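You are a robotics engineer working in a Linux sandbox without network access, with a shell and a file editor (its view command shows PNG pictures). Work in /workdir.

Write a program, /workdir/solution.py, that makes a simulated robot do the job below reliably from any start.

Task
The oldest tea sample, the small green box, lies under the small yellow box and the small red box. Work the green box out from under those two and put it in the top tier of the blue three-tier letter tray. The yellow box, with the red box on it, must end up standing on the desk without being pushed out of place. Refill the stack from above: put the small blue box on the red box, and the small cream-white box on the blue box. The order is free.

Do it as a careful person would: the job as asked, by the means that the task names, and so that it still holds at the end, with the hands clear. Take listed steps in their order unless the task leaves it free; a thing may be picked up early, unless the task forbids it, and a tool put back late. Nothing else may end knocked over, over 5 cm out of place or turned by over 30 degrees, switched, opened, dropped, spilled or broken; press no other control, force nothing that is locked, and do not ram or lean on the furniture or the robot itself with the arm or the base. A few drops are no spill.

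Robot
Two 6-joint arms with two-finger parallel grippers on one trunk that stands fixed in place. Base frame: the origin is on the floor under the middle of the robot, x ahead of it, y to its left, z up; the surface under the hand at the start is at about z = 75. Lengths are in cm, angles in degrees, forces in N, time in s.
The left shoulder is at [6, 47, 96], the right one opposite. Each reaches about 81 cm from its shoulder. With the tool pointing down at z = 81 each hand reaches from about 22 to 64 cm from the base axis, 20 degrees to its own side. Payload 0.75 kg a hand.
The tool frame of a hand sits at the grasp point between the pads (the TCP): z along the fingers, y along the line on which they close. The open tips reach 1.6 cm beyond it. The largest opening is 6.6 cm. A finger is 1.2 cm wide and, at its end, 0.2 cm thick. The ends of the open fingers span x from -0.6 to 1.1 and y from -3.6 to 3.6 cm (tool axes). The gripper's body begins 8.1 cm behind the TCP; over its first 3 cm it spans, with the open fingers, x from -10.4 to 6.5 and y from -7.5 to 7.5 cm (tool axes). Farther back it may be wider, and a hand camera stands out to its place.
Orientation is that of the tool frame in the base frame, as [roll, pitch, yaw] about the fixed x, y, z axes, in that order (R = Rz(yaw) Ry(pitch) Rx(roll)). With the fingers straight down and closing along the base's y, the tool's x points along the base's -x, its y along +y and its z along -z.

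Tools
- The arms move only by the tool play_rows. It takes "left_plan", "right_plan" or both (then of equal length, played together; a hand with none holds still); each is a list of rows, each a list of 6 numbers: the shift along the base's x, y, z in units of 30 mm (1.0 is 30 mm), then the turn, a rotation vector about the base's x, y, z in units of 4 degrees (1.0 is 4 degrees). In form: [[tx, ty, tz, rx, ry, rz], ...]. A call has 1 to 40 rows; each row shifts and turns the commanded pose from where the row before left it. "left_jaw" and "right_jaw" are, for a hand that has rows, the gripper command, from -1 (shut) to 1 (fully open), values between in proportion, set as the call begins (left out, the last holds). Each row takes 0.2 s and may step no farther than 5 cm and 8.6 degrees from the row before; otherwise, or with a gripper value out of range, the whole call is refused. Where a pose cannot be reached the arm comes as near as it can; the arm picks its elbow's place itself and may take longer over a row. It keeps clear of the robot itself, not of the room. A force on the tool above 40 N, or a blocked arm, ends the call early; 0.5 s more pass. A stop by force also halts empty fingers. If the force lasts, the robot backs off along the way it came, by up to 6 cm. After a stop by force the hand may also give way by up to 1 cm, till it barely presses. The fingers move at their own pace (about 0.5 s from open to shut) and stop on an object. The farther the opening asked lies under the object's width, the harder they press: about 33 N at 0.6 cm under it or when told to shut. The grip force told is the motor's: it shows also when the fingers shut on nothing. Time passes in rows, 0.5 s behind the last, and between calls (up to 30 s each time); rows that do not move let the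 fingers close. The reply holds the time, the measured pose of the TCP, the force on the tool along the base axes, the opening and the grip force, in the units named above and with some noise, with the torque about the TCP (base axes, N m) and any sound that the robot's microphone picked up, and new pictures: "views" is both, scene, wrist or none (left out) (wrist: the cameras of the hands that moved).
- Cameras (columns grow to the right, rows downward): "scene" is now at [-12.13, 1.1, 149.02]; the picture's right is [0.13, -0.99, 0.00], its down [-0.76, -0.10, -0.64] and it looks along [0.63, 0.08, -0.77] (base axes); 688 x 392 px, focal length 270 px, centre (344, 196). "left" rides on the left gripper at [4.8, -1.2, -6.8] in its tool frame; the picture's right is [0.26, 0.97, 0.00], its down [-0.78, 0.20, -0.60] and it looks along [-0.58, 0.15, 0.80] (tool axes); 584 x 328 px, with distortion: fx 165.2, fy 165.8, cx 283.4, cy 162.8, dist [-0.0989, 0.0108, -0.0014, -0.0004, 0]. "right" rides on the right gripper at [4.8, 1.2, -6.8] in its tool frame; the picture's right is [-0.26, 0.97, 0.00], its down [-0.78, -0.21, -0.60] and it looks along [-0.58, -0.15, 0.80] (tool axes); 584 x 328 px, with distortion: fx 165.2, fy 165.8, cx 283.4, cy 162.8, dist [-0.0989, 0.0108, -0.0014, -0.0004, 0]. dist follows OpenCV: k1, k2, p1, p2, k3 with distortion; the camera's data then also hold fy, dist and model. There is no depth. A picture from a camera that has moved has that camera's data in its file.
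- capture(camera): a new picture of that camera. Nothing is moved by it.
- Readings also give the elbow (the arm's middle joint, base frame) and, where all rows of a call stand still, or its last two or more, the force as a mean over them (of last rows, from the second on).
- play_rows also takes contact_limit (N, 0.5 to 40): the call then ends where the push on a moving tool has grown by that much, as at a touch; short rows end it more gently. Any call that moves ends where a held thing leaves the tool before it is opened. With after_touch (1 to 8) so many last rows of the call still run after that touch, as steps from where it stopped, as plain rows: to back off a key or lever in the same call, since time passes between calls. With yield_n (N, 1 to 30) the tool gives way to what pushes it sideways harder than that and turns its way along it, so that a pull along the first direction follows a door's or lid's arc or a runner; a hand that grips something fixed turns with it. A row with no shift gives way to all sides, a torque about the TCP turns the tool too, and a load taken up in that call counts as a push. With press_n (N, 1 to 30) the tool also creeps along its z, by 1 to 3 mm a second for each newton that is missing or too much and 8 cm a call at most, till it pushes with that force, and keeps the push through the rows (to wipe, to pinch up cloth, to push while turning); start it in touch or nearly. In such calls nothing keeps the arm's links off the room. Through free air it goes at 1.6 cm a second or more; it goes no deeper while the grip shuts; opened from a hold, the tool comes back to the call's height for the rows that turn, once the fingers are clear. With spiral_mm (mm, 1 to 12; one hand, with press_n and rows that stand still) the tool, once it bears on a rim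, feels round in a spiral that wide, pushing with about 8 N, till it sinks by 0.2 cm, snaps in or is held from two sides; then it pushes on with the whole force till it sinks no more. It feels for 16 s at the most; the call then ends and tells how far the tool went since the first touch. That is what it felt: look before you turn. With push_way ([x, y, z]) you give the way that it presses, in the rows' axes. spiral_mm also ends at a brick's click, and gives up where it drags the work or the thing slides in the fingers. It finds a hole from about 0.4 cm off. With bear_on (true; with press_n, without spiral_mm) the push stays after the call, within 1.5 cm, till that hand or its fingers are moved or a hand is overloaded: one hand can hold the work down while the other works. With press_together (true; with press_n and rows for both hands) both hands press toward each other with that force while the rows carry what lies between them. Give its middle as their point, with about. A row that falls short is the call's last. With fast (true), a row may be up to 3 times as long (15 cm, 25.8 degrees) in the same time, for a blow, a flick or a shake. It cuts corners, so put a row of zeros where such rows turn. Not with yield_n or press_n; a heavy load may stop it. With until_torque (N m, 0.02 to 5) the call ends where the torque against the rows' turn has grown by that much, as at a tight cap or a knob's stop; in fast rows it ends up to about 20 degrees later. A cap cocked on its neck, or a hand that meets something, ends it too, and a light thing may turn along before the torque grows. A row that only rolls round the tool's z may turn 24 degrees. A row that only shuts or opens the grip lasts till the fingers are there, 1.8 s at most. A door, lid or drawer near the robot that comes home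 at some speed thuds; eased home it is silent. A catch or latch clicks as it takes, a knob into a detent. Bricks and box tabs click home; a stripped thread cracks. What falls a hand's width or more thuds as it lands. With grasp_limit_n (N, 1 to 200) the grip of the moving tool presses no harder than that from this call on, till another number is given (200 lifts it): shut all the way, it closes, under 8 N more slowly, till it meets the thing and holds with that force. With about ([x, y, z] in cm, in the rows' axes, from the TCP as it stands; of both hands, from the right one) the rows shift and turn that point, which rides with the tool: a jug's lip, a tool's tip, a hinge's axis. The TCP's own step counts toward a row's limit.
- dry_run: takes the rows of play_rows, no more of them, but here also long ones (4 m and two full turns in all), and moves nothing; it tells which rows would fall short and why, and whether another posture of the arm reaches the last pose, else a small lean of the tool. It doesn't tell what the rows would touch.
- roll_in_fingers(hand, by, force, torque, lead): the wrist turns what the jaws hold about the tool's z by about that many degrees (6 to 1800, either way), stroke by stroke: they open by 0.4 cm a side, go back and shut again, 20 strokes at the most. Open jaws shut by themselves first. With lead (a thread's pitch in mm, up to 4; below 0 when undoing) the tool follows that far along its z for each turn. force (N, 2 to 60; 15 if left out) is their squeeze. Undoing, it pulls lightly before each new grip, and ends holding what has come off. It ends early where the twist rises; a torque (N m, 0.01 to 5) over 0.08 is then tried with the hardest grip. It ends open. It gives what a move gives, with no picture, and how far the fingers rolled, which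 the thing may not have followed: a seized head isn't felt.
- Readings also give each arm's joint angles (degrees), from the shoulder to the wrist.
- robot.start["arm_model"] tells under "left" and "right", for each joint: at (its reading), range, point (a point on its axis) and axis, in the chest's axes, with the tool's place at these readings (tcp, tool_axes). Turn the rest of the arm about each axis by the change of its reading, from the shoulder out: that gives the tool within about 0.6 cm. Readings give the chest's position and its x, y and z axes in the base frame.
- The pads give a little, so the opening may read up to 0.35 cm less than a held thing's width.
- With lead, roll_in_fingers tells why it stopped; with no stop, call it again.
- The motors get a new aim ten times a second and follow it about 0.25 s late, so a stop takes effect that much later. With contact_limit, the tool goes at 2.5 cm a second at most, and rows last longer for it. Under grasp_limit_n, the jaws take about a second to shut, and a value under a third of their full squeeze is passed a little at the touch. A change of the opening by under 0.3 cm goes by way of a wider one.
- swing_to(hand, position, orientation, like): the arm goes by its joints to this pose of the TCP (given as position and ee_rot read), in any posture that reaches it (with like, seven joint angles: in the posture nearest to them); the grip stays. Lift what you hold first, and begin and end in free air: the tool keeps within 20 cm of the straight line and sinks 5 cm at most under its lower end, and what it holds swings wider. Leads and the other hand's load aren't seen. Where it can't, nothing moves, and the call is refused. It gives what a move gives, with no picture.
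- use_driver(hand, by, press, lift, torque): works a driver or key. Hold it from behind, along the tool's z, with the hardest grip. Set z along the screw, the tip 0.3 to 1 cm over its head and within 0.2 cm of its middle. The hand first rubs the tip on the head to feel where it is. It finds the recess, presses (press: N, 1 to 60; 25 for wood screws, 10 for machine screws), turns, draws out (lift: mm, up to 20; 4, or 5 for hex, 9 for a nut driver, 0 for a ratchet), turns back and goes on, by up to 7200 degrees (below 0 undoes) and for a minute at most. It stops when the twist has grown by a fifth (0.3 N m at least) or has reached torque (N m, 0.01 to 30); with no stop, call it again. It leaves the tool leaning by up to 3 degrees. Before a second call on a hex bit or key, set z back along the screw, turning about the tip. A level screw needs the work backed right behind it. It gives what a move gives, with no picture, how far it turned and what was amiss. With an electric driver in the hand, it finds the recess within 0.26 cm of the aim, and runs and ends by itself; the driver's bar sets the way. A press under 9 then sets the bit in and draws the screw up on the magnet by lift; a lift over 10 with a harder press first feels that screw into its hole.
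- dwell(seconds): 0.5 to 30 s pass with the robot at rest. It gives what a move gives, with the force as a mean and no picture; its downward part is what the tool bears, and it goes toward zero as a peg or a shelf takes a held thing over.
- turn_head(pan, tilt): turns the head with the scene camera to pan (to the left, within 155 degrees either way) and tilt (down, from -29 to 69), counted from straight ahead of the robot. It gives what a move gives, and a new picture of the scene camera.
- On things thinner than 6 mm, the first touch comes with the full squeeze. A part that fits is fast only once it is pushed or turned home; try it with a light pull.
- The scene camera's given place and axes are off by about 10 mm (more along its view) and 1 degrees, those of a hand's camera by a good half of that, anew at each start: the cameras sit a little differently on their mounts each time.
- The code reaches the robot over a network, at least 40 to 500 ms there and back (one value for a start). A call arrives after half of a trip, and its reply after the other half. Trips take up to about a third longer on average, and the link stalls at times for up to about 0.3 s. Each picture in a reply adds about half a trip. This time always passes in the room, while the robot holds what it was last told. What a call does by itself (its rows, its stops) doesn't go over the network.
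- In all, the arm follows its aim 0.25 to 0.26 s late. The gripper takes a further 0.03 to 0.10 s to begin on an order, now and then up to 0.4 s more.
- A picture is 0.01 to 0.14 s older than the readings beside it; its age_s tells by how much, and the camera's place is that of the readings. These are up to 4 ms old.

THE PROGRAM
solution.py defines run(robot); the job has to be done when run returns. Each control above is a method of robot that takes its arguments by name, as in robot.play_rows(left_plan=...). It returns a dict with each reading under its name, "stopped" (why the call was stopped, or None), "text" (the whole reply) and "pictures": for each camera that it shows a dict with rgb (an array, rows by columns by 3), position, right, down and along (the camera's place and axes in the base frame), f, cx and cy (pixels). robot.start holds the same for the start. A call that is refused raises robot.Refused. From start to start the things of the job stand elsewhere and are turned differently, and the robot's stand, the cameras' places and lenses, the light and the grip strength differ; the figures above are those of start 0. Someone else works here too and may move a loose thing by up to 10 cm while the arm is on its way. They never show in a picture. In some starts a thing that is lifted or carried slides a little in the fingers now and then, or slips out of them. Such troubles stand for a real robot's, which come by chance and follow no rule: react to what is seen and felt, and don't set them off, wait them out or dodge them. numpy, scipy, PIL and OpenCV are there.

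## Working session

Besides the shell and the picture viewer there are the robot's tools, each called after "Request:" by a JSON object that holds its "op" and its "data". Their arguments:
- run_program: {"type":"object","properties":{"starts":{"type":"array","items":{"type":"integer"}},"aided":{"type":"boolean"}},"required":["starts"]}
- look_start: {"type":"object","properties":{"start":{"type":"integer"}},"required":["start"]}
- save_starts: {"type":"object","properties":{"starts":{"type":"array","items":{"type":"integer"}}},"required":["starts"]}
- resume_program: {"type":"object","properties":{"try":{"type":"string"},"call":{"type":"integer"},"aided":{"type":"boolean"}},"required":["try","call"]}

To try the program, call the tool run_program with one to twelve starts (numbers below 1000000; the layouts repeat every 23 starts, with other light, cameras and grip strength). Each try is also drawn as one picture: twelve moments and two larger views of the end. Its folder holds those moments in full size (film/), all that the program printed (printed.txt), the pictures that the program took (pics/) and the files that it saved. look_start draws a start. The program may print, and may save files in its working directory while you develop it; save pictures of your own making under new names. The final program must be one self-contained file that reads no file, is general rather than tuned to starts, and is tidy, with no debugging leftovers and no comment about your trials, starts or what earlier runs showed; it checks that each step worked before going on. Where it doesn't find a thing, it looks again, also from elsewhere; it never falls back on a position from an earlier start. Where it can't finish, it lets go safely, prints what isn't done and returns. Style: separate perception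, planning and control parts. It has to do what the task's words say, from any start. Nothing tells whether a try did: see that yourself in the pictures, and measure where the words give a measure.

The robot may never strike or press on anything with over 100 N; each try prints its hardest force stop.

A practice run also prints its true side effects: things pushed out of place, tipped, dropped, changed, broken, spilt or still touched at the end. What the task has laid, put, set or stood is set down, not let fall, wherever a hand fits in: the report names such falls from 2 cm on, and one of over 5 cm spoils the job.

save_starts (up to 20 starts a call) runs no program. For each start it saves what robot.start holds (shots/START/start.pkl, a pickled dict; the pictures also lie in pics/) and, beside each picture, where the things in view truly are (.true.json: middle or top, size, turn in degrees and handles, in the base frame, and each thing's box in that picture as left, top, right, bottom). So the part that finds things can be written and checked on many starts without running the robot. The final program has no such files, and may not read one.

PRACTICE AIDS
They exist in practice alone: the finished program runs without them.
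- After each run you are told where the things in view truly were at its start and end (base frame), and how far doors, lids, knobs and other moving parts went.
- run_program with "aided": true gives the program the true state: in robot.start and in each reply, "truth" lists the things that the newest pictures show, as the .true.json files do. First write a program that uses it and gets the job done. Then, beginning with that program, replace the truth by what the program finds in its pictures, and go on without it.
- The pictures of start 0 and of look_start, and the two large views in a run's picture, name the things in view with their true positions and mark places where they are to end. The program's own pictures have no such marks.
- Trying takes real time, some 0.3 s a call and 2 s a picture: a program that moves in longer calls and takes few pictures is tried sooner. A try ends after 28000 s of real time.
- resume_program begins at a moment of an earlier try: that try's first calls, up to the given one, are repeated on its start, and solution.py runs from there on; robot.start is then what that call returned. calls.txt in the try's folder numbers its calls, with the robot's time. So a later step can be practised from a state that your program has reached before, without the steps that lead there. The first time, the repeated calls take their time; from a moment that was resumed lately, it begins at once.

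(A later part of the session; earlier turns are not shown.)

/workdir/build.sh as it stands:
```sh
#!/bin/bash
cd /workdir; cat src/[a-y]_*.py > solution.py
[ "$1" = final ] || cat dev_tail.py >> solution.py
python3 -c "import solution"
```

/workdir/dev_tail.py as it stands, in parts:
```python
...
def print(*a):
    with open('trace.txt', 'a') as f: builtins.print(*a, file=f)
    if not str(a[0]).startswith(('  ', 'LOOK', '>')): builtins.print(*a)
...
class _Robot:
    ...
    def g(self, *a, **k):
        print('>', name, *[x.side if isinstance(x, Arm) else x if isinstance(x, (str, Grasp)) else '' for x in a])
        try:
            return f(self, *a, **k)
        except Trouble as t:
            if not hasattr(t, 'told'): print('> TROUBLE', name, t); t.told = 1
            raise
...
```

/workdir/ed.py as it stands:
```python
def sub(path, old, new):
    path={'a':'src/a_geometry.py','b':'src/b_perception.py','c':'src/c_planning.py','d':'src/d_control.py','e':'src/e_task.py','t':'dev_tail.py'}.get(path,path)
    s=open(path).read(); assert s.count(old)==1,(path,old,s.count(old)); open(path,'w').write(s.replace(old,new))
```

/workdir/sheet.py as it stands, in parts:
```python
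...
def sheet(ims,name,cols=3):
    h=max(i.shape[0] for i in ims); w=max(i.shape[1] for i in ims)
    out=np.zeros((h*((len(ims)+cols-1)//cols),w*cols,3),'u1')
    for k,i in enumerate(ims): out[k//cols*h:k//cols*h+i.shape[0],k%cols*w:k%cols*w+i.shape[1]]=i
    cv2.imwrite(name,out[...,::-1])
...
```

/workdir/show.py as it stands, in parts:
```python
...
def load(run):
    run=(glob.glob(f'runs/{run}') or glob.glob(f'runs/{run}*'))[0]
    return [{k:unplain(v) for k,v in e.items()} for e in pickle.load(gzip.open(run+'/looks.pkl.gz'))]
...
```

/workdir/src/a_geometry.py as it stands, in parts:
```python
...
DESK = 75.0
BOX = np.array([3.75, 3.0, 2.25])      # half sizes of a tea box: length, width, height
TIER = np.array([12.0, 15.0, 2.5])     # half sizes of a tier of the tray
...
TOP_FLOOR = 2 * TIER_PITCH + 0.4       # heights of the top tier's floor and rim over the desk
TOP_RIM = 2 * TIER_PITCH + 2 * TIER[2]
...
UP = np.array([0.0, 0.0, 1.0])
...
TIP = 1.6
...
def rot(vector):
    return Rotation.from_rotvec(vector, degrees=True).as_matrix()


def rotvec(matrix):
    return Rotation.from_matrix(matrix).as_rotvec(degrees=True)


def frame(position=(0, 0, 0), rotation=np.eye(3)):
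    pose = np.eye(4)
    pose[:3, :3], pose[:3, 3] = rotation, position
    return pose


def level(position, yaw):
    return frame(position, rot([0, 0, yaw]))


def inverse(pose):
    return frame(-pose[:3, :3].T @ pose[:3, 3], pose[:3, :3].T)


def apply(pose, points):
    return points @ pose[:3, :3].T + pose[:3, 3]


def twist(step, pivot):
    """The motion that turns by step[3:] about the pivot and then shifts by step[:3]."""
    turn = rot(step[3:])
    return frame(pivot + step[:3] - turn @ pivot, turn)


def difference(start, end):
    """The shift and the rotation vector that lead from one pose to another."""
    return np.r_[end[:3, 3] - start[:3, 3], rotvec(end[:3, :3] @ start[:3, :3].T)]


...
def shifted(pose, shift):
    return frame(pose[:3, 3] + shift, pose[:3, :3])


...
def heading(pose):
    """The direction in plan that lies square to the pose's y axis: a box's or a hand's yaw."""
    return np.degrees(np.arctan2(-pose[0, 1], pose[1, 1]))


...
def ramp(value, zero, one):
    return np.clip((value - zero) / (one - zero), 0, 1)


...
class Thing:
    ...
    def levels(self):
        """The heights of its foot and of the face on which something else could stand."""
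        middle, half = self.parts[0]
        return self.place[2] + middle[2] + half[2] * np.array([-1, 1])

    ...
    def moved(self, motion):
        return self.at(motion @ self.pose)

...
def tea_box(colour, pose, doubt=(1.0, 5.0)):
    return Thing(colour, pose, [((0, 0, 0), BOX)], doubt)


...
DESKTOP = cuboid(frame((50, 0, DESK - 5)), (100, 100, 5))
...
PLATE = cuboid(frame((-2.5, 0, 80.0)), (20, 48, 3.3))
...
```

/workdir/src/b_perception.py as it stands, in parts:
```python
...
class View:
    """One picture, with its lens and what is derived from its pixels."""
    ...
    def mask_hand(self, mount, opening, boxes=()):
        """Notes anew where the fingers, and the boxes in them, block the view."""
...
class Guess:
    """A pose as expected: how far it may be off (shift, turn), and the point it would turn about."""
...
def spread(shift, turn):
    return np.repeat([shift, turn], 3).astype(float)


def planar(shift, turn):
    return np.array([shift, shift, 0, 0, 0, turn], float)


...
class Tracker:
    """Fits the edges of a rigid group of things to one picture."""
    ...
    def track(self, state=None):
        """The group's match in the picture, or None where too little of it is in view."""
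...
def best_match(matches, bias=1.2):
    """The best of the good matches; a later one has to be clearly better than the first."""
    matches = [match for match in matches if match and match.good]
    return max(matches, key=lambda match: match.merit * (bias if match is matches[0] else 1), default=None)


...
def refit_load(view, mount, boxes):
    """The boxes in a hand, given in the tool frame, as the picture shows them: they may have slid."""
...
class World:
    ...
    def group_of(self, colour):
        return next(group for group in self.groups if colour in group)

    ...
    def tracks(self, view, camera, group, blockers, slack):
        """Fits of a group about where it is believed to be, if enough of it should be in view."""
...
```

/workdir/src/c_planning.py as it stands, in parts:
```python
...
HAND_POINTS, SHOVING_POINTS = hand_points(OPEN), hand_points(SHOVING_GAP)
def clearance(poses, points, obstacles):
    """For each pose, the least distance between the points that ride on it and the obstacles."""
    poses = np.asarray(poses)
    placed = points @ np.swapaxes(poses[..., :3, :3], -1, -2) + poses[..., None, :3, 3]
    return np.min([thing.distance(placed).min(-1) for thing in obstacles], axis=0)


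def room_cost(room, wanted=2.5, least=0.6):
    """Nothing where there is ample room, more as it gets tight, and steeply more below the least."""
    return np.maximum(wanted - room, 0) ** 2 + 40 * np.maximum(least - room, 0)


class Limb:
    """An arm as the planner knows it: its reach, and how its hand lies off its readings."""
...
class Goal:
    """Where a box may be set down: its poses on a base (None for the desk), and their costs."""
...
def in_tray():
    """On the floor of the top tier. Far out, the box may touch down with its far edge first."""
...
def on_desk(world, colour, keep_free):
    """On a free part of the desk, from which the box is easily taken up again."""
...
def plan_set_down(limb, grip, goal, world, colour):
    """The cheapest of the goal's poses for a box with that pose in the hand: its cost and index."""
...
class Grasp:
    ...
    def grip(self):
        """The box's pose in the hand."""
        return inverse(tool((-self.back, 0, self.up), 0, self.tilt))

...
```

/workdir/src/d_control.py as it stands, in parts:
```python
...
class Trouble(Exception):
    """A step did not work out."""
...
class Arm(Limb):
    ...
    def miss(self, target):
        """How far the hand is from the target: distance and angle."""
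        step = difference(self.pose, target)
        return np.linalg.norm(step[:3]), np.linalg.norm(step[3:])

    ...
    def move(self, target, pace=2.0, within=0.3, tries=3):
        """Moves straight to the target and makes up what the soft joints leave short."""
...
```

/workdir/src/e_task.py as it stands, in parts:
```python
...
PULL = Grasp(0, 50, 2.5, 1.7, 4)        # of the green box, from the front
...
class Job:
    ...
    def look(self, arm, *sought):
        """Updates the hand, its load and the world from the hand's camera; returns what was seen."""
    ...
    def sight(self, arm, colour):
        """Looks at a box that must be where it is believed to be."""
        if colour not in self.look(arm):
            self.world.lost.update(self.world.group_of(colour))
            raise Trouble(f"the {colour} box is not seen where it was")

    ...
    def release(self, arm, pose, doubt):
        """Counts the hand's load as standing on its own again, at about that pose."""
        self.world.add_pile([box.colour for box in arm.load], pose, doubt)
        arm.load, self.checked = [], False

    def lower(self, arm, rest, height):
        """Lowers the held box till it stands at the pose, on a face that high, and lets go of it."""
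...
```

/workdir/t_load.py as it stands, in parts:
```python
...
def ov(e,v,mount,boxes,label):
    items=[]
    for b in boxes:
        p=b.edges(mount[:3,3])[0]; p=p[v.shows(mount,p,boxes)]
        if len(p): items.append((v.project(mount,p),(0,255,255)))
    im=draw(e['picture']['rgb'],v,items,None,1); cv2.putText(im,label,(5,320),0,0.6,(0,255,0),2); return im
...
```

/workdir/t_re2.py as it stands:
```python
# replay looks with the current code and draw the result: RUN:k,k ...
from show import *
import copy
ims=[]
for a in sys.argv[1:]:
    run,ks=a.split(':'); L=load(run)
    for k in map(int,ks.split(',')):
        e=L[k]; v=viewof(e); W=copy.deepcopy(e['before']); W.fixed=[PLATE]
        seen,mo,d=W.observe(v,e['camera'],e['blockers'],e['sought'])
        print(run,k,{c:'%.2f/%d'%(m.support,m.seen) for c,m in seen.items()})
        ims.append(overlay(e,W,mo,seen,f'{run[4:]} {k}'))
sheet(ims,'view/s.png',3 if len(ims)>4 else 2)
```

View /workdir/view/s.png

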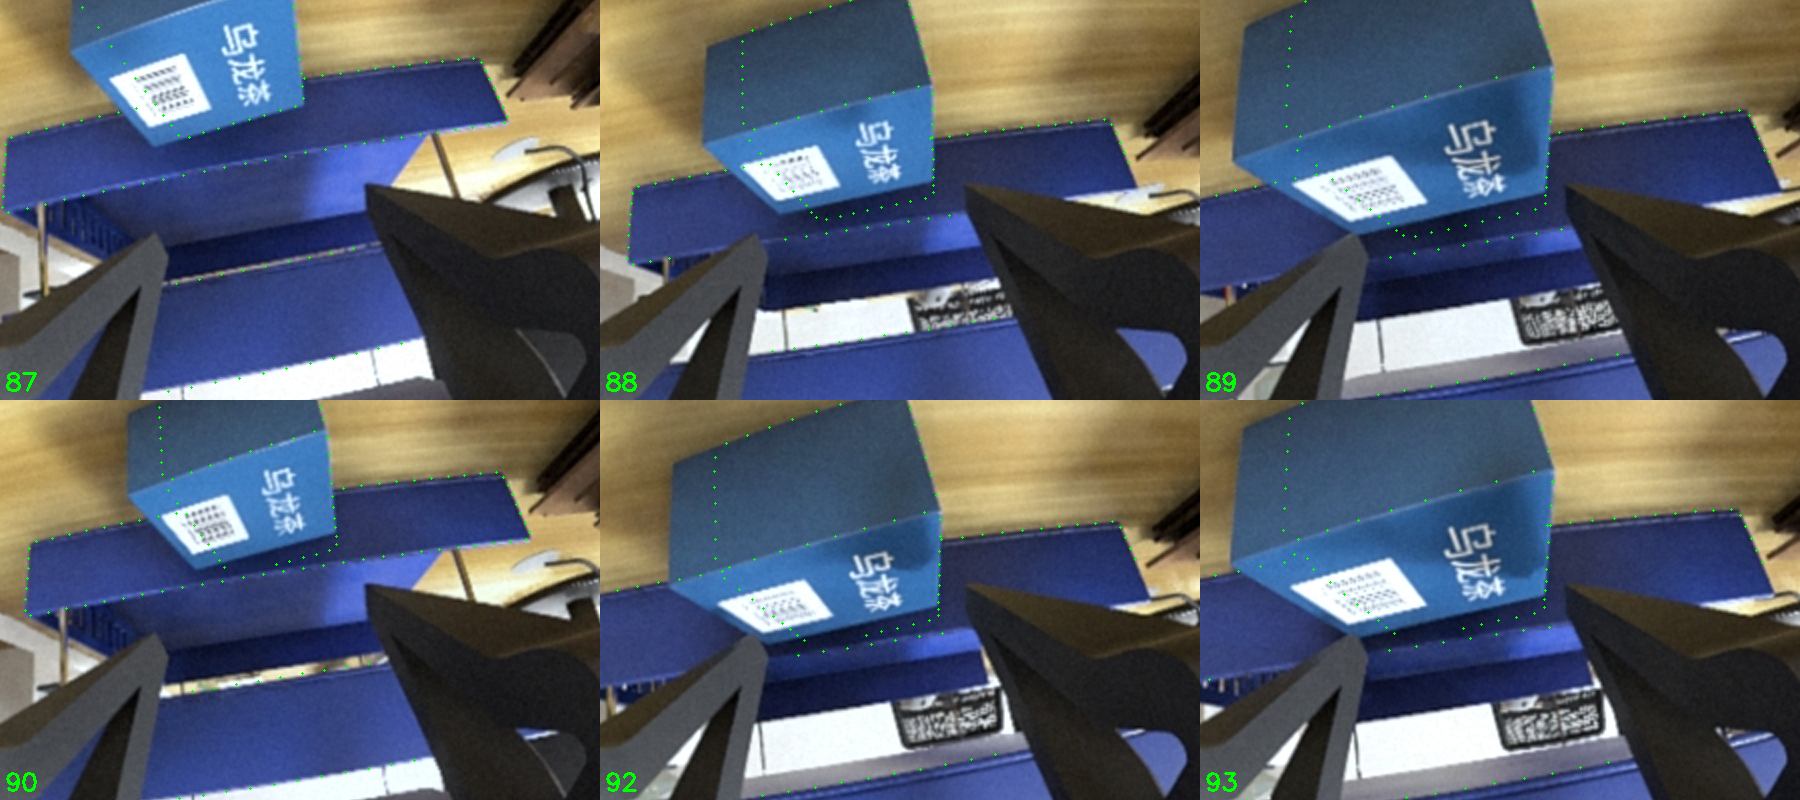

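```bash
cd /workdir && python3 - <<'EOF'
from ed import sub
sub('b','''        sharp = (np.abs(offsets[chosen[1]]) <= slack) & (strength[chosen] > 5)
''','''        sharp = (np.abs(offsets[chosen[1]]) <= slack) & (strength[chosen] > 5 + 10 * ramp(outer[chosen], 0.5, 0.9))
''')
sub('b','''    def seek(self, view, camera, group, blockers):''','''    def turned(self, view, camera, colour, blockers):
        """A clear fit of a box given a quarter turn, if any: from afar, its length passes for its width."""
        box = self[colour]
        guess = Guess(twist(np.r_[0, 0, 0, 90 * UP], box.place), planar(1.0, 6.0), box.place)
        match = Tracker(view, camera, [box.moved(guess.pose)], guess, blockers).track()
        return match if match and match.support > 0.8 and match.seen > 15 else None

    def seek(self, view, camera, group, blockers):''')
sub('b','''            if group in firm or (lost and not wanted):
                continue
            match = best_match([weak.get(group), *self.tracks(view, known, group, blockers, 2.5)])
''','''            if lost and not wanted:
                continue
            match = firm.get(group) or best_match([weak.get(group), *self.tracks(view, known, group, blockers, 2.5)])
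            if len(group) == 1 and group != ("tray",) and (not match or match.support < 0.9):
                match = best_match([match, self.turned(view, known, group[0], blockers)], bias=1.3)
''')
sub('b','''        found = dict(firm)
''','''        found = {group: match for group, match in firm.items() if not group}
''')
sub('b','''    """The boxes in a hand, given in the tool frame, as the picture shows them: they may have slid."""
    camera = Guess(mount, spread(0.03, 0.15), mount[:3, 3])
    match = None
    for slack, state in ((1, np.zeros(12)), (1, None), (3, None), (3, None)):
        slide = Guess(np.eye(4), np.array([0.5 * slack, 0.1, 0.5 * slack, 1, 5 * slack, 1]), 0.5 * UP)
        match = best_match([match, Tracker(view, camera, boxes, slide).track(state)], bias=1.1)
        if match and match.support > 0.85:
            break
    return''','''    """The boxes in a hand, given in the tool frame, as the picture shows them: they may have slid
    between the pads, or swung about them."""
    camera, match = Guess(mount, spread(0.03, 0.15), mount[:3, 3]), None
    tries = [(0, 1, np.zeros(12)), (0, 1, None), (0, 2.5, None), (0, 2.5, None)]
    for swing, width, state in tries + [(swing, 1.5, None) for swing in (-20, 20, -40, 40, -60, 60, -80, 80)]:
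        sigma = np.array([0.4 * width, 0.1, 0.4 * width, 1, 5 * width, 1])
        slide = Guess(twist(np.r_[0, 0, 0, 0, swing, 0], PINCH), sigma, PINCH)
        tracker = Tracker(view, camera, [box.moved(slide.pose) for box in boxes], slide)
        match = best_match([match, tracker.track(state)], bias=1.1)
        if match and match.support > 0.85 and match.surprise < 2.5:
            break
    return''')
sub('a','''TIP = 1.6
''','''TIP = 1.6
PINCH = 0.8 * UP        # the middle of where the pads bear on a box
''')
EOF
cat > t_load2.py <<'EOF'
# replay the load refits of runs: each starts from the pose found in the look before (or the logged one)
from t_load import *
import os
from multiprocessing import Pool
def one(run):
    out=[]; L=load(run)
    for k,e in enumerate(L):
        if not e['held']: continue
        pose,mount,op=e['hand'][0]; v=View(e['picture']); v.mask_hand(mount,op)
        boxes=[b.moved(inverse(e['motion']@pose)) for b in e['held']]
        o=refit_load(v,mount,boxes)
        if o is boxes: out.append(f'{k} {boxes[0].colour} None'); continue
        d=difference(boxes[0].pose,o[0].pose)
        if np.linalg.norm(d[:3])>0.3 or abs(d[4])>3: out.append(f'{k} {boxes[0].colour} {d.round(1)}')
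    return run+' '+' | '.join(out)
if __name__=='__main__':
    runs=[os.path.basename(r) for a in sys.argv[1:] for r in sorted(glob.glob('runs/'+a))]
    with Pool(2) as p:
        for r in p.imap(one,runs): print(r)
EOF
python3 - <<'EOF'
from t_load import *
import time
L=load('017_start51'); ims=[]
box=[tea_box('green',PULL.grip())]
for k in (12,13,14,15,16,17):
    e=L[k]; pose,mount,op=e['hand'][0]; v=View(e['picture']); v.mask_hand(mount,op); t=time.time()
    o=refit_load(v,mount,box); print(k,difference(box[0].pose,o[0].pose),apply(inverse(o[0].pose),PINCH),time.time()-t); box=o
    ims.append(ov(e,v,mount,o,str(k)))
sheet(ims,'view/s.png',3)
EOF
python3 t_load2.py '016_start4[1-4]' '017_start4*'; python3 t_re2.py 017_start51:87,88,89,90,92,93 | cut -c1-100; cp view/s.png view/s2.png
```

```text
12 [ 3.98 -0.09  0.8   0.58 59.38 -0.49] [-4.06  0.03  2.47] 1.1678664684295654
13 [ 0.01 -0.05  0.01  0.49 -0.1  -0.34] [-4.07  0.03  2.48] 0.03571176528930664
14 [ 0.27 -0.19 -0.78  1.97 10.04 -1.7 ] [-3.91  0.02  2.36] 1.0221242904663086
15 [-0.02 -0.02  0.01  0.62  0.04 -0.16] [-3.92  0.01  2.34] 0.04143238067626953
16 [ 0.16 -0.07 -1.26 -0.21 17.64 -0.61] [-3.7   0.07  2.08] 0.23998427391052246
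17 [ 0.   -0.01  0.01 -0.31  0.05 -0.1 ] [-3.72  0.08  2.08] 0.044180870056152344
016_start41 
016_start42 
016_start43 
016_start44 6 yellow [-0.3 -0.   1.2 -0.8  2.  -0.6] | 12 yellow [-0.3 -0.   1.2 -0.7  2.2 -0.8] | 17 yellow [-0.5 -0.   1.2 -0.9  1.9 -0.5] | 18 yellow [-0.7 -0.1  1.1 -0.5 -0.2 -0.7]
017_start40 
017_start43 
017_start44 
017_start45 
017_start46 
017_start51 87 {'tray': '0.98/60', 'blue': '1.00/38'}
017_start51 88 {'tray': '0.93/52', 'blue': '1.00/49'}
017_start51 89 {'tray': '0.93/38', 'blue': '1.00/45'}
017_start51 90 {'tray': '0.97/60', 'blue': '1.00/49'}
017_start51 92 {'tray': '0.94/51', 'blue': '1.00/46'}
017_start51 93 {'tray': '0.93/40', 'blue': '1.00/44'}
```

```bash
cd /workdir && python3 - <<'EOF'
from t_load import *
L=load('017_start51'); ims=[]
box=[tea_box('green',PULL.grip())]
print(apply(inverse(box[0].pose),np.array([PINCH,TIP*UP])))
for k in (12,13,14,16):
    e=L[k]; pose,mount,op=e['hand'][0]; v=View(e['picture']); v.mask_hand(mount,op)
    o=refit_load(v,mount,box); box=o
    W=(e['motion']@pose)@o[0].pose
    print(k,'tip in box',apply(inverse(o[0].pose),TIP*UP),'box x axis in world',W[:3,0],'centre-TCP',W[:3,3]-pose[:3,3])
    ims.append(cv2.resize(ov(e,v,mount,o,str(k))[:200,130:430],None,fx=2.5,fy=2.5,interpolation=cv2.INTER_CUBIC))
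sheet(ims,'view/s.png',2)
EOF
```

```text
[[-1.89  0.    1.19]
 [-1.27  0.    0.67]]
12 tip in box [-3.31  0.03  2.74] box x axis in world [ 0.49  0.13 -0.86] centre-TCP [ 0.58 -0.29 -5.51]
13 tip in box [-3.32  0.04  2.75] box x axis in world [ 0.15 -0.03 -0.99] centre-TCP [-1.27  0.39 -4.79]
14 tip in box [-3.22  0.06  2.75] box x axis in world [-0.04 -0.02 -1.  ] centre-TCP [-1.99 -0.32 -4.63]
16 tip in box [-3.16  0.09  2.67] box x axis in world [-0.01 -0.06 -1.  ] centre-TCP [-1.29 -1.25 -4.54]
```

View /workdir/view/s.png

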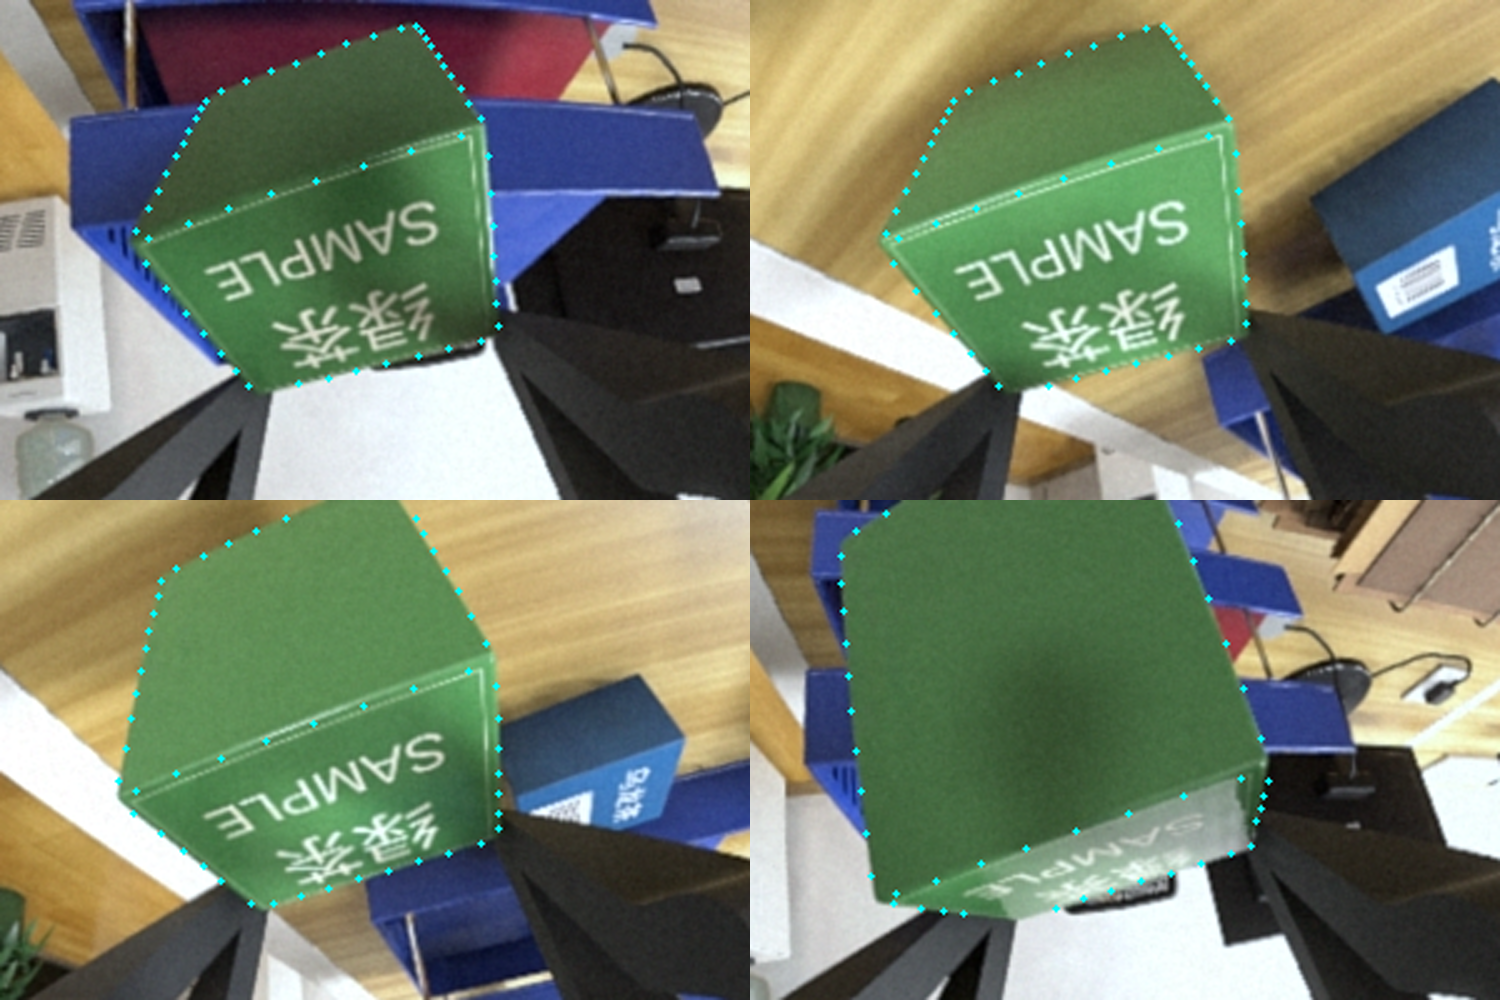

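```bash
cd /workdir && python3 - <<'EOF'
from ed import sub
sub('a','''def cuboid(pose, half):''','''def tipped(pitch):
    """The pose of a box that is tipped over one end, relative to the pose in which it lies flat."""
    return twist(np.r_[0, 0, 0, 0, pitch, 0], BOX * (np.sign(pitch), 0, -1))


def cuboid(pose, half):''')
sub('c','''        turn = rot([0, 0, yaw]) @ rot([0, pitch, 0])
        extent = np.abs(turn) @ BOX
        for place in itertools.product(np.arange(-7, 7.1), np.arange(-10, 10.1)):
            room = (TIER[:2] - 0.4 - extent[:2] - np.abs(place)).min()
            if room > 1.2:
                options.append((frame((*place, TOP_FLOOR + extent[2]), turn),
                                level((*place, TOP_RIM + BOX[2] + 2.0), yaw), room_cost(room) + (pitch / 10) ** 2))
''','''        flat = level((0, 0, TOP_FLOOR + BOX[2]), yaw)
        pose = flat @ tipped(pitch)
        corners = np.vstack([tea_box("green", either).corners()[:, :2] for either in (flat, pose)])
        for place in itertools.product(range(-7, 8), range(-10, 11), [0]):
            room = (TIER[:2] - 0.4 - np.abs(corners + place[:2])).min()
            if room > 1.2:
                options.append((shifted(pose, place), shifted(flat, place + (TOP_RIM - TOP_FLOOR + 2) * UP),
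                                room_cost(room) + (pitch / 10) ** 2))
''')
sub('c','''    """On a free part of the desk, from which the box is easily taken up again."""
''','''    """On a free part of the desk, from which the box is easily taken up again.

    One that has swung in the fingers may touch down on an edge, and settle from there."""
''')
sub('c','''    return Goal(None, poses, frame(3.5 * UP) @ poses, costs)
''','''    pitches = (0, -12, 12, -24, 24, -36, 36)
    poses = np.vstack([poses @ tipped(pitch) for pitch in pitches])
    return Goal(None, poses, frame(3.5 * UP) @ poses, np.hstack([costs + abs(pitch) / 6 for pitch in pitches]))
''')
sub('e','''    def lower(self, arm, rest, height):
        """Lowers the held box till it stands at the pose, on a face that high, and lets go of it."""
''','''    def lower(self, arm, rest):
        """Lowers the held box till it is borne at that pose, and lets go of it."""
''')
sub('e','''        self.release(arm, level((*rest[:2, 3], height + BOX[2]), heading(rest)), (0.5, 3.0))
''','''        pitch = np.degrees(np.arcsin(-rest[2, 0]))
        self.release(arm, rest @ inverse(tipped(pitch)), (0.5 + abs(pitch) / 40, 3.0 + abs(pitch) / 5))
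''')
sub('e','self.lower(holder, rest, DESK + 2 * BOX[2])','self.lower(holder, rest)')
sub('e','self.lower(holder, self.home, DESK)','self.lower(holder, self.home)')
sub('e','self.lower(arm, rest, world[goal.base].levels[1] if goal.base else DESK)','self.lower(arm, rest)')
sub('e','''        arm.move(grasp.pose(self.world[colour], entry + 5.5), within=0.6)
        self.look(arm)
        for before, distance in itertools.pairwise(entry + np.array([5.5, 2.3, 0, 0, 0])):
            if arm.miss(grasp.pose(self.world[colour], before))[0] > 1:
                arm.move(grasp.pose(self.world[colour], before), tries=1)
            arm.move(grasp.pose(self.world[colour], distance), within=0.12 if distance == entry else 0.6)
            self.sight(arm, self.world.group_of(colour)[-1])
            off = inverse(grasp.pose(self.world[colour], distance)) @ arm.pose
            if distance == entry and abs(off[1, 3]) < 0.12 and np.linalg.norm(rotvec(off[:3, :3])) < 2:
                return
''','''        world = self.world
        arm.move(grasp.pose(world[colour], entry + 5.5), within=0.6)
        self.look(arm)
        for before, distance in itertools.pairwise(entry + np.array([5.5, 2.3, 0, 0, 0])):
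            aside, turned = arm.miss(grasp.pose(world[colour], before))
            if aside > 5 or turned > 25:
                raise Trouble(f"the {colour} box stands otherwise than it seemed to")
            if aside > 1:
                arm.move(grasp.pose(world[colour], before), tries=1)
            arm.move(grasp.pose(world[colour], distance), within=0.12 if distance == entry else 0.6)
            self.sight(arm, world.group_of(colour)[-1])
            off = inverse(grasp.pose(world[colour], distance)) @ arm.pose
            if distance == entry and abs(off[1, 3]) < 0.12 and np.linalg.norm(rotvec(off[:3, :3])) < 2:
                return
        if arm.miss(grasp.pose(world[colour], entry))[0] > 1:
            raise Trouble(f"the {arm.side} hand does not come in line with the {colour} box")
''')
EOF
./build.sh; python3 - <<'EOF'
from t_load import *
import time
L=load('017_start51'); e=L[12]; pose,mount,op=e['hand'][0]; v=View(e['picture']); v.mask_hand(mount,op)
o=refit_load(v,mount,[tea_box('green',PULL.grip())]); W=e['after']; W.fixed=[PLATE]
t=time.time(); g=on_desk(W,'green',[]); c,i=plan_set_down(Limb('right'),o[0].pose,g,W,'green'); H=g.poses[i]@inverse(o[0].pose)
print(c,g.poses[i][:3,3],np.degrees(np.arcsin(-g.poses[i][2,0])),H[:3,3],np.degrees(np.arccos(-H[2,2])),heading(H),time.time()-t,clearance([H],HAND_POINTS,[DESKTOP]))
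t=time.time(); g=in_tray(); c,i=plan_set_down(Limb('right'),PULL.grip(),g,W,'green'); print(c,len(g.poses),g.poses[i][:3,3],np.degrees(np.arcsin(-g.poses[i][2,0])),time.time()-t)
EOF
```

```text
4.399146402403423 [ 45.52 -16.37  77.98] 11.999999999999998 [ 41.53 -14.89  81.14] 97.37831080124704 -19.66650772623051 0.11177396774291992 [-1.1]
1.6376351236124607 30304 [-1.7  -4.83 24.75] 8.0 0.9413340091705322
```

```bash
cd /workdir && ls && wc -l src/*.py && cat build.sh && cat src/a_geometry.py
```

```text
K.npy
K2.npy
build.sh
colours.py
dev_tail.py
devhead.py
ed.py
feas.py
fing.py
fing0.py
fing1.py
fric.py
fric2.py
fric3.py
geo0.py
lib.py
meanf.py
ov.py
pics
pl.py
runs
shape.py
sheet.py
shots
show.py
shows.py
solution.py
src
src_v1
src_v2
src_v3
src_v4
src_v5
start0
t_all.py
t_calls.py
t_dbg.py
t_find.py
t_flip.py
t_gap.py
t_gap2.py
t_gate.py
t_lead.py
t_load.py
t_load2.py
t_map.py
t_obs.py
t_path.py
t_pl.py
t_plan.py
t_re.py
t_re2.py
t_route.py
t_sep.py
t_seq.py
t_shove.py
t_strain.py
t_vant.py
t_way.py
t_way2.py
t_wrist.py
tr.py
truecam.py
truthw.py
view
vis0.py
  263 src/a_geometry.py
  553 src/b_perception.py
  294 src/c_planning.py
  209 src/d_control.py
  492 src/e_task.py
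 1811 total
#!/bin/bash
cd /workdir; cat src/[a-y]_*.py > solution.py
[ "$1" = final ] || cat dev_tail.py >> solution.py
python3 -c "import solution"
"""Works the green tea box out from under its stack, files it in the letter tray, refills the stack.

The left hand holds the yellow box, with the red one on it, just clear of the green box while the
right hand slides that out, and then sets the two down where they stood. Every grip and set-down is
lined up with the hand's own camera. Lengths are in cm, angles in degrees, poses are 4 x 4 matrices.
"""
import copy
import itertools
from dataclasses import dataclass
from functools import partial

import cv2
import numpy as np
from scipy.spatial.transform import Rotation

# ======================================================================================
# Geometry
# ======================================================================================

DESK = 75.0
BOX = np.array([3.75, 3.0, 2.25])      # half sizes of a tea box: length, width, height
TIER = np.array([12.0, 15.0, 2.5])     # half sizes of a tier of the tray
TIER_PITCH = 10.8
TOP_FLOOR = 2 * TIER_PITCH + 0.4       # heights of the top tier's floor and rim over the desk
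TOP_RIM = 2 * TIER_PITCH + 2 * TIER[2]
OPEN = 6.6
HANDS = ("left", "right")
UP = np.array([0.0, 0.0, 1.0])

# Sections of a finger in the tool frame: z, x from, x to, inner and outer y beyond half the opening.
FINGER = np.array([[-7.5, -1.7, 2.1, 0.55, 2.55], [-5.6, -1.7, 2.1, 0.55, 2.55],
                   [-5.2, -2.6, 3.1, 0.55, 2.55], [-4.0, -2.5, 3.0, 0.45, 2.4],
                   [-2.0, -1.6, 2.0, 0.3, 1.8], [0.0, -0.9, 1.3, 0.1, 0.9],
                   [1.6, -0.4, 0.9, 0.0, 0.25]])
TIP = 1.6
PINCH = 0.8 * UP        # the middle of where the pads bear on a box


def unit(vectors):
    return vectors / np.linalg.norm(vectors, axis=-1, keepdims=True)


def rot(vector):
    return Rotation.from_rotvec(vector, degrees=True).as_matrix()


def rotvec(matrix):
    return Rotation.from_matrix(matrix).as_rotvec(degrees=True)


def frame(position=(0, 0, 0), rotation=np.eye(3)):
    pose = np.eye(4)
    pose[:3, :3], pose[:3, 3] = rotation, position
    return pose


def level(position, yaw):
    return frame(position, rot([0, 0, yaw]))


def inverse(pose):
    return frame(-pose[:3, :3].T @ pose[:3, 3], pose[:3, :3].T)


def apply(pose, points):
    return points @ pose[:3, :3].T + pose[:3, 3]


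def twist(step, pivot):
    """The motion that turns by step[3:] about the pivot and then shifts by step[:3]."""
    turn = rot(step[3:])
    return frame(pivot + step[:3] - turn @ pivot, turn)


def difference(start, end):
    """The shift and the rotation vector that lead from one pose to another."""
    return np.r_[end[:3, 3] - start[:3, 3], rotvec(end[:3, :3] @ start[:3, :3].T)]


def stepped(pose, step):
    return twist(np.asarray(step, float), pose[:3, 3]) @ pose


def shifted(pose, shift):
    return frame(pose[:3, 3] + shift, pose[:3, :3])


def between(start, end, pace):
    """Evenly spaced poses that lead from start to end, at most pace cm or twice as many degrees apart."""
    step = difference(start, end)
    count = max(1, int(np.ceil(max(np.linalg.norm(step[:3]), np.linalg.norm(step[3:]) / 2) / pace)))
    return [stepped(start, step * (index + 1) / count) for index in range(count)]


def offset(pose, back, side, up):
    """The pose shifted backwards, to the left and up, as seen along its own heading."""
    return shifted(pose, rot([0, 0, heading(pose)]) @ (-back, side, up))


def heading(pose):
    """The direction in plan that lies square to the pose's y axis: a box's or a hand's yaw."""
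    return np.degrees(np.arctan2(-pose[0, 1], pose[1, 1]))


def wrap(angle, period=360):
    return (angle + period / 2) % period - period / 2


def ramp(value, zero, one):
    return np.clip((value - zero) / (one - zero), 0, 1)


def shell(half, spacing=1.6):
    """Points on the surface of a cuboid."""
    axes = [np.linspace(-h, h, int(np.ceil(2 * h / spacing)) + 1) for h in half]
    points = np.stack(np.meshgrid(*axes), -1).reshape(-1, 3)
    return points[np.isclose(np.abs(points), half).any(1)]


def cuboid_edges(half):
    """For each edge of a cuboid: on which side of the middle it lies, its direction, points on it."""
    for axis, side, other_side in itertools.product(range(3), (-1, 1), (-1, 1)):
        signs, along, end = np.roll([0, side, other_side], axis), np.eye(3)[axis], half[axis] - 0.4
        yield signs, along, signs * half + np.linspace(-end, end, int(np.ceil(4 * end ** 0.7)))[:, None] * along


BOX_POINTS = shell(BOX)
# A tier's edges, as points and directions; on its open side the upper edge is that of its floor.
TIER_EDGES = np.array([(point - (tuple(signs) == (0, 1, 1)) * (TOP_RIM - TOP_FLOOR) * UP, along)
                       for signs, along, points in cuboid_edges(TIER) for point in points])


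class Thing:
    """A rigid thing made of cuboids, each given by its middle and its half sizes."""
    period = 180        # the turn in plan after which it looks the same

    def __init__(self, colour, pose, parts, doubt=(0.0, 0.0)):
        self.colour, self.pose = colour, pose
        self.parts = [(np.array(middle, float), np.array(half, float)) for middle, half in parts]
        self.doubt = doubt      # how well its place and its yaw are known

    @property
    def place(self):
        return self.pose[:3, 3]

    @property
    def levels(self):
        """The heights of its foot and of the face on which something else could stand."""
        middle, half = self.parts[0]
        return self.place[2] + middle[2] + half[2] * np.array([-1, 1])

    def at(self, pose):
        return type(self)(self.colour, pose, self.parts, self.doubt)

    def moved(self, motion):
        return self.at(motion @ self.pose)

    def corners(self):
        signs = np.array(list(itertools.product((-1, 1), repeat=3)))
        return apply(self.pose, np.vstack([middle + signs * half for middle, half in self.parts]))

    def distance(self, points):
        """Signed distance of the points from its surface."""
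        local = apply(inverse(self.pose), points)
        beyond = [np.abs(local - middle) - half for middle, half in self.parts]
        return np.min([np.linalg.norm(np.maximum(b, 0), axis=-1) + np.minimum(b.max(-1), 0)
                       for b in beyond], axis=0)

    def hides(self, eye, points):
        """Which of the points it hides from the eye."""
        back = inverse(self.pose)
        start = apply(back, eye)
        rays = apply(back, points) - start + 1e-9
        hidden = np.zeros(len(points), bool)
        for middle, half in self.parts:
            low, high = (middle - half + 0.08 - start) / rays, (middle + half - 0.08 - start) / rays
            enter, leave = np.minimum(low, high).max(1), np.maximum(low, high).min(1)
            hidden |= (enter < leave) & (enter > 0) & (enter < 1)
        return hidden

    def edges(self, eye):
        """Points on the edges that face the eye, each with its edge's direction and, where the
        edge is part of the outline, the direction that leads out of the outline. That one fades
        as the face beside the edge is seen more and more aslant, for then its colour is lost."""
        found = []
        for middle, half in self.parts:
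            seen_from = apply(inverse(self.pose), eye) - middle
            for signs, along, points in cuboid_edges(half):
                facing = (signs * seen_from - half) / np.linalg.norm(seen_from)
                faces = np.count_nonzero(facing > 0)
                if faces:
                    outward = unit(np.cross(along, signs * half - seen_from))
                    outward *= (faces == 1) * np.sign(outward @ signs) * ramp(facing.max(), 0.08, 0.28)
                    found += [(middle + point, along, outward) for point in points]
        points, along, outward = np.array(found).transpose(1, 0, 2)
        turn = self.pose[:3, :3].T
        return apply(self.pose, points), along @ turn, outward @ turn


def tier_parts(height):
    """The floor and the three walls of a tier of the tray; it is open towards its own y."""
    parts = []
    for axis, side in ((2, -1), (0, -1), (0, 1), (1, -1)):
        middle, half = (height + TIER[2]) * UP, TIER.copy()
        middle[axis] += side * (TIER[axis] - 0.2)
        half[axis] = 0.2
        parts.append((middle, half))
    return parts


class Tray(Thing):
    """The letter tray: to a hand it is a block with a rim, to a camera three tiers."""
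    period = 360

    def edges(self, eye):
        eye, found = apply(inverse(self.pose), eye), []
        for height in TIER_PITCH * np.arange(3):
            points, along = TIER_EDGES[:, 0] + (height + TIER[2]) * UP, TIER_EDGES[:, 1]
            across = unit(np.cross(along, points - eye))
            tier = Thing(self.colour, np.eye(4), tier_parts(height))
            sides = [tier.hides(eye, eye + 9 * (points + 0.7 * side * across - eye)) for side in (-1, 1)]
            found.append((points, along, across * np.subtract(*sides, dtype=float)[:, None]))
        points, along, outward = (np.concatenate(column) for column in zip(*found))
        turn = self.pose[:3, :3].T
        return apply(self.pose, points), along @ turn, outward @ turn


def letter_tray(pose, doubt=(1.5, 3.0)):
    block = (TOP_FLOOR / 2 * UP, (*TIER[:2], TOP_FLOOR / 2))
    return Tray("tray", pose, [block] + tier_parts(2 * TIER_PITCH)[1:], doubt)


def tea_box(colour, pose, doubt=(1.0, 5.0)):
    return Thing(colour, pose, [((0, 0, 0), BOX)], doubt)


def tipped(pitch):
    """The pose of a box that is tipped over one end, relative to the pose in which it lies flat."""
    return twist(np.r_[0, 0, 0, 0, pitch, 0], BOX * (np.sign(pitch), 0, -1))


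def cuboid(pose, half):
    return Thing("dark", pose, [((0, 0, 0), half)])


DESKTOP = cuboid(frame((50, 0, DESK - 5)), (100, 100, 5))
# The plate on which the robot's own arms are mounted.
PLATE = cuboid(frame((-2.5, 0, 80.0)), (20, 48, 3.3))
# The space to the left of the stack where the desk's other things lie, relative to the stack's foot.
CLUTTER = cuboid(frame((14, 34.3, 4.0)), (15.5, 20, 6.2))
# A hand behind its fingers, in the tool frame: rail, motor, the two camera housings, wrist.
HOUSINGS = [cuboid(frame(middle, rot([0, lean, 0])), half) for middle, half, lean in (
    ((0.25, 0, -8.7), (1.95, 7.5, 1.2), 0), ((-0.65, 0, -11.45), (2.85, 2.5, 1.55), 0),
    ((5.1, 0, -8.0), (0.8, 2.2, 0.8), -36), ((-8.3, 0, -11.3), (2.1, 2.2, 1.3), 25),
    ((0, 0, -17.5), (2.6, 2.6, 4.5), 0))]


def hand_parts(pose, opening):
    """A hand as cuboids, for the other hand to keep clear of and for cameras not to look through."""
    fingers = [cuboid(frame(((x0 + x1) / 2, side * (opening / 2 + y1 / 2), (z + upper[0]) / 2)),
                      ((x1 - x0) / 2, y1 / 2, (upper[0] - z) / 2))
               for (z, x0, x1, _, y1), upper in itertools.pairwise(FINGER[[0, 2, 4, 5, 6]]) for side in (-1, 1)]
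    return [part.moved(pose) for part in fingers + HOUSINGS]
```

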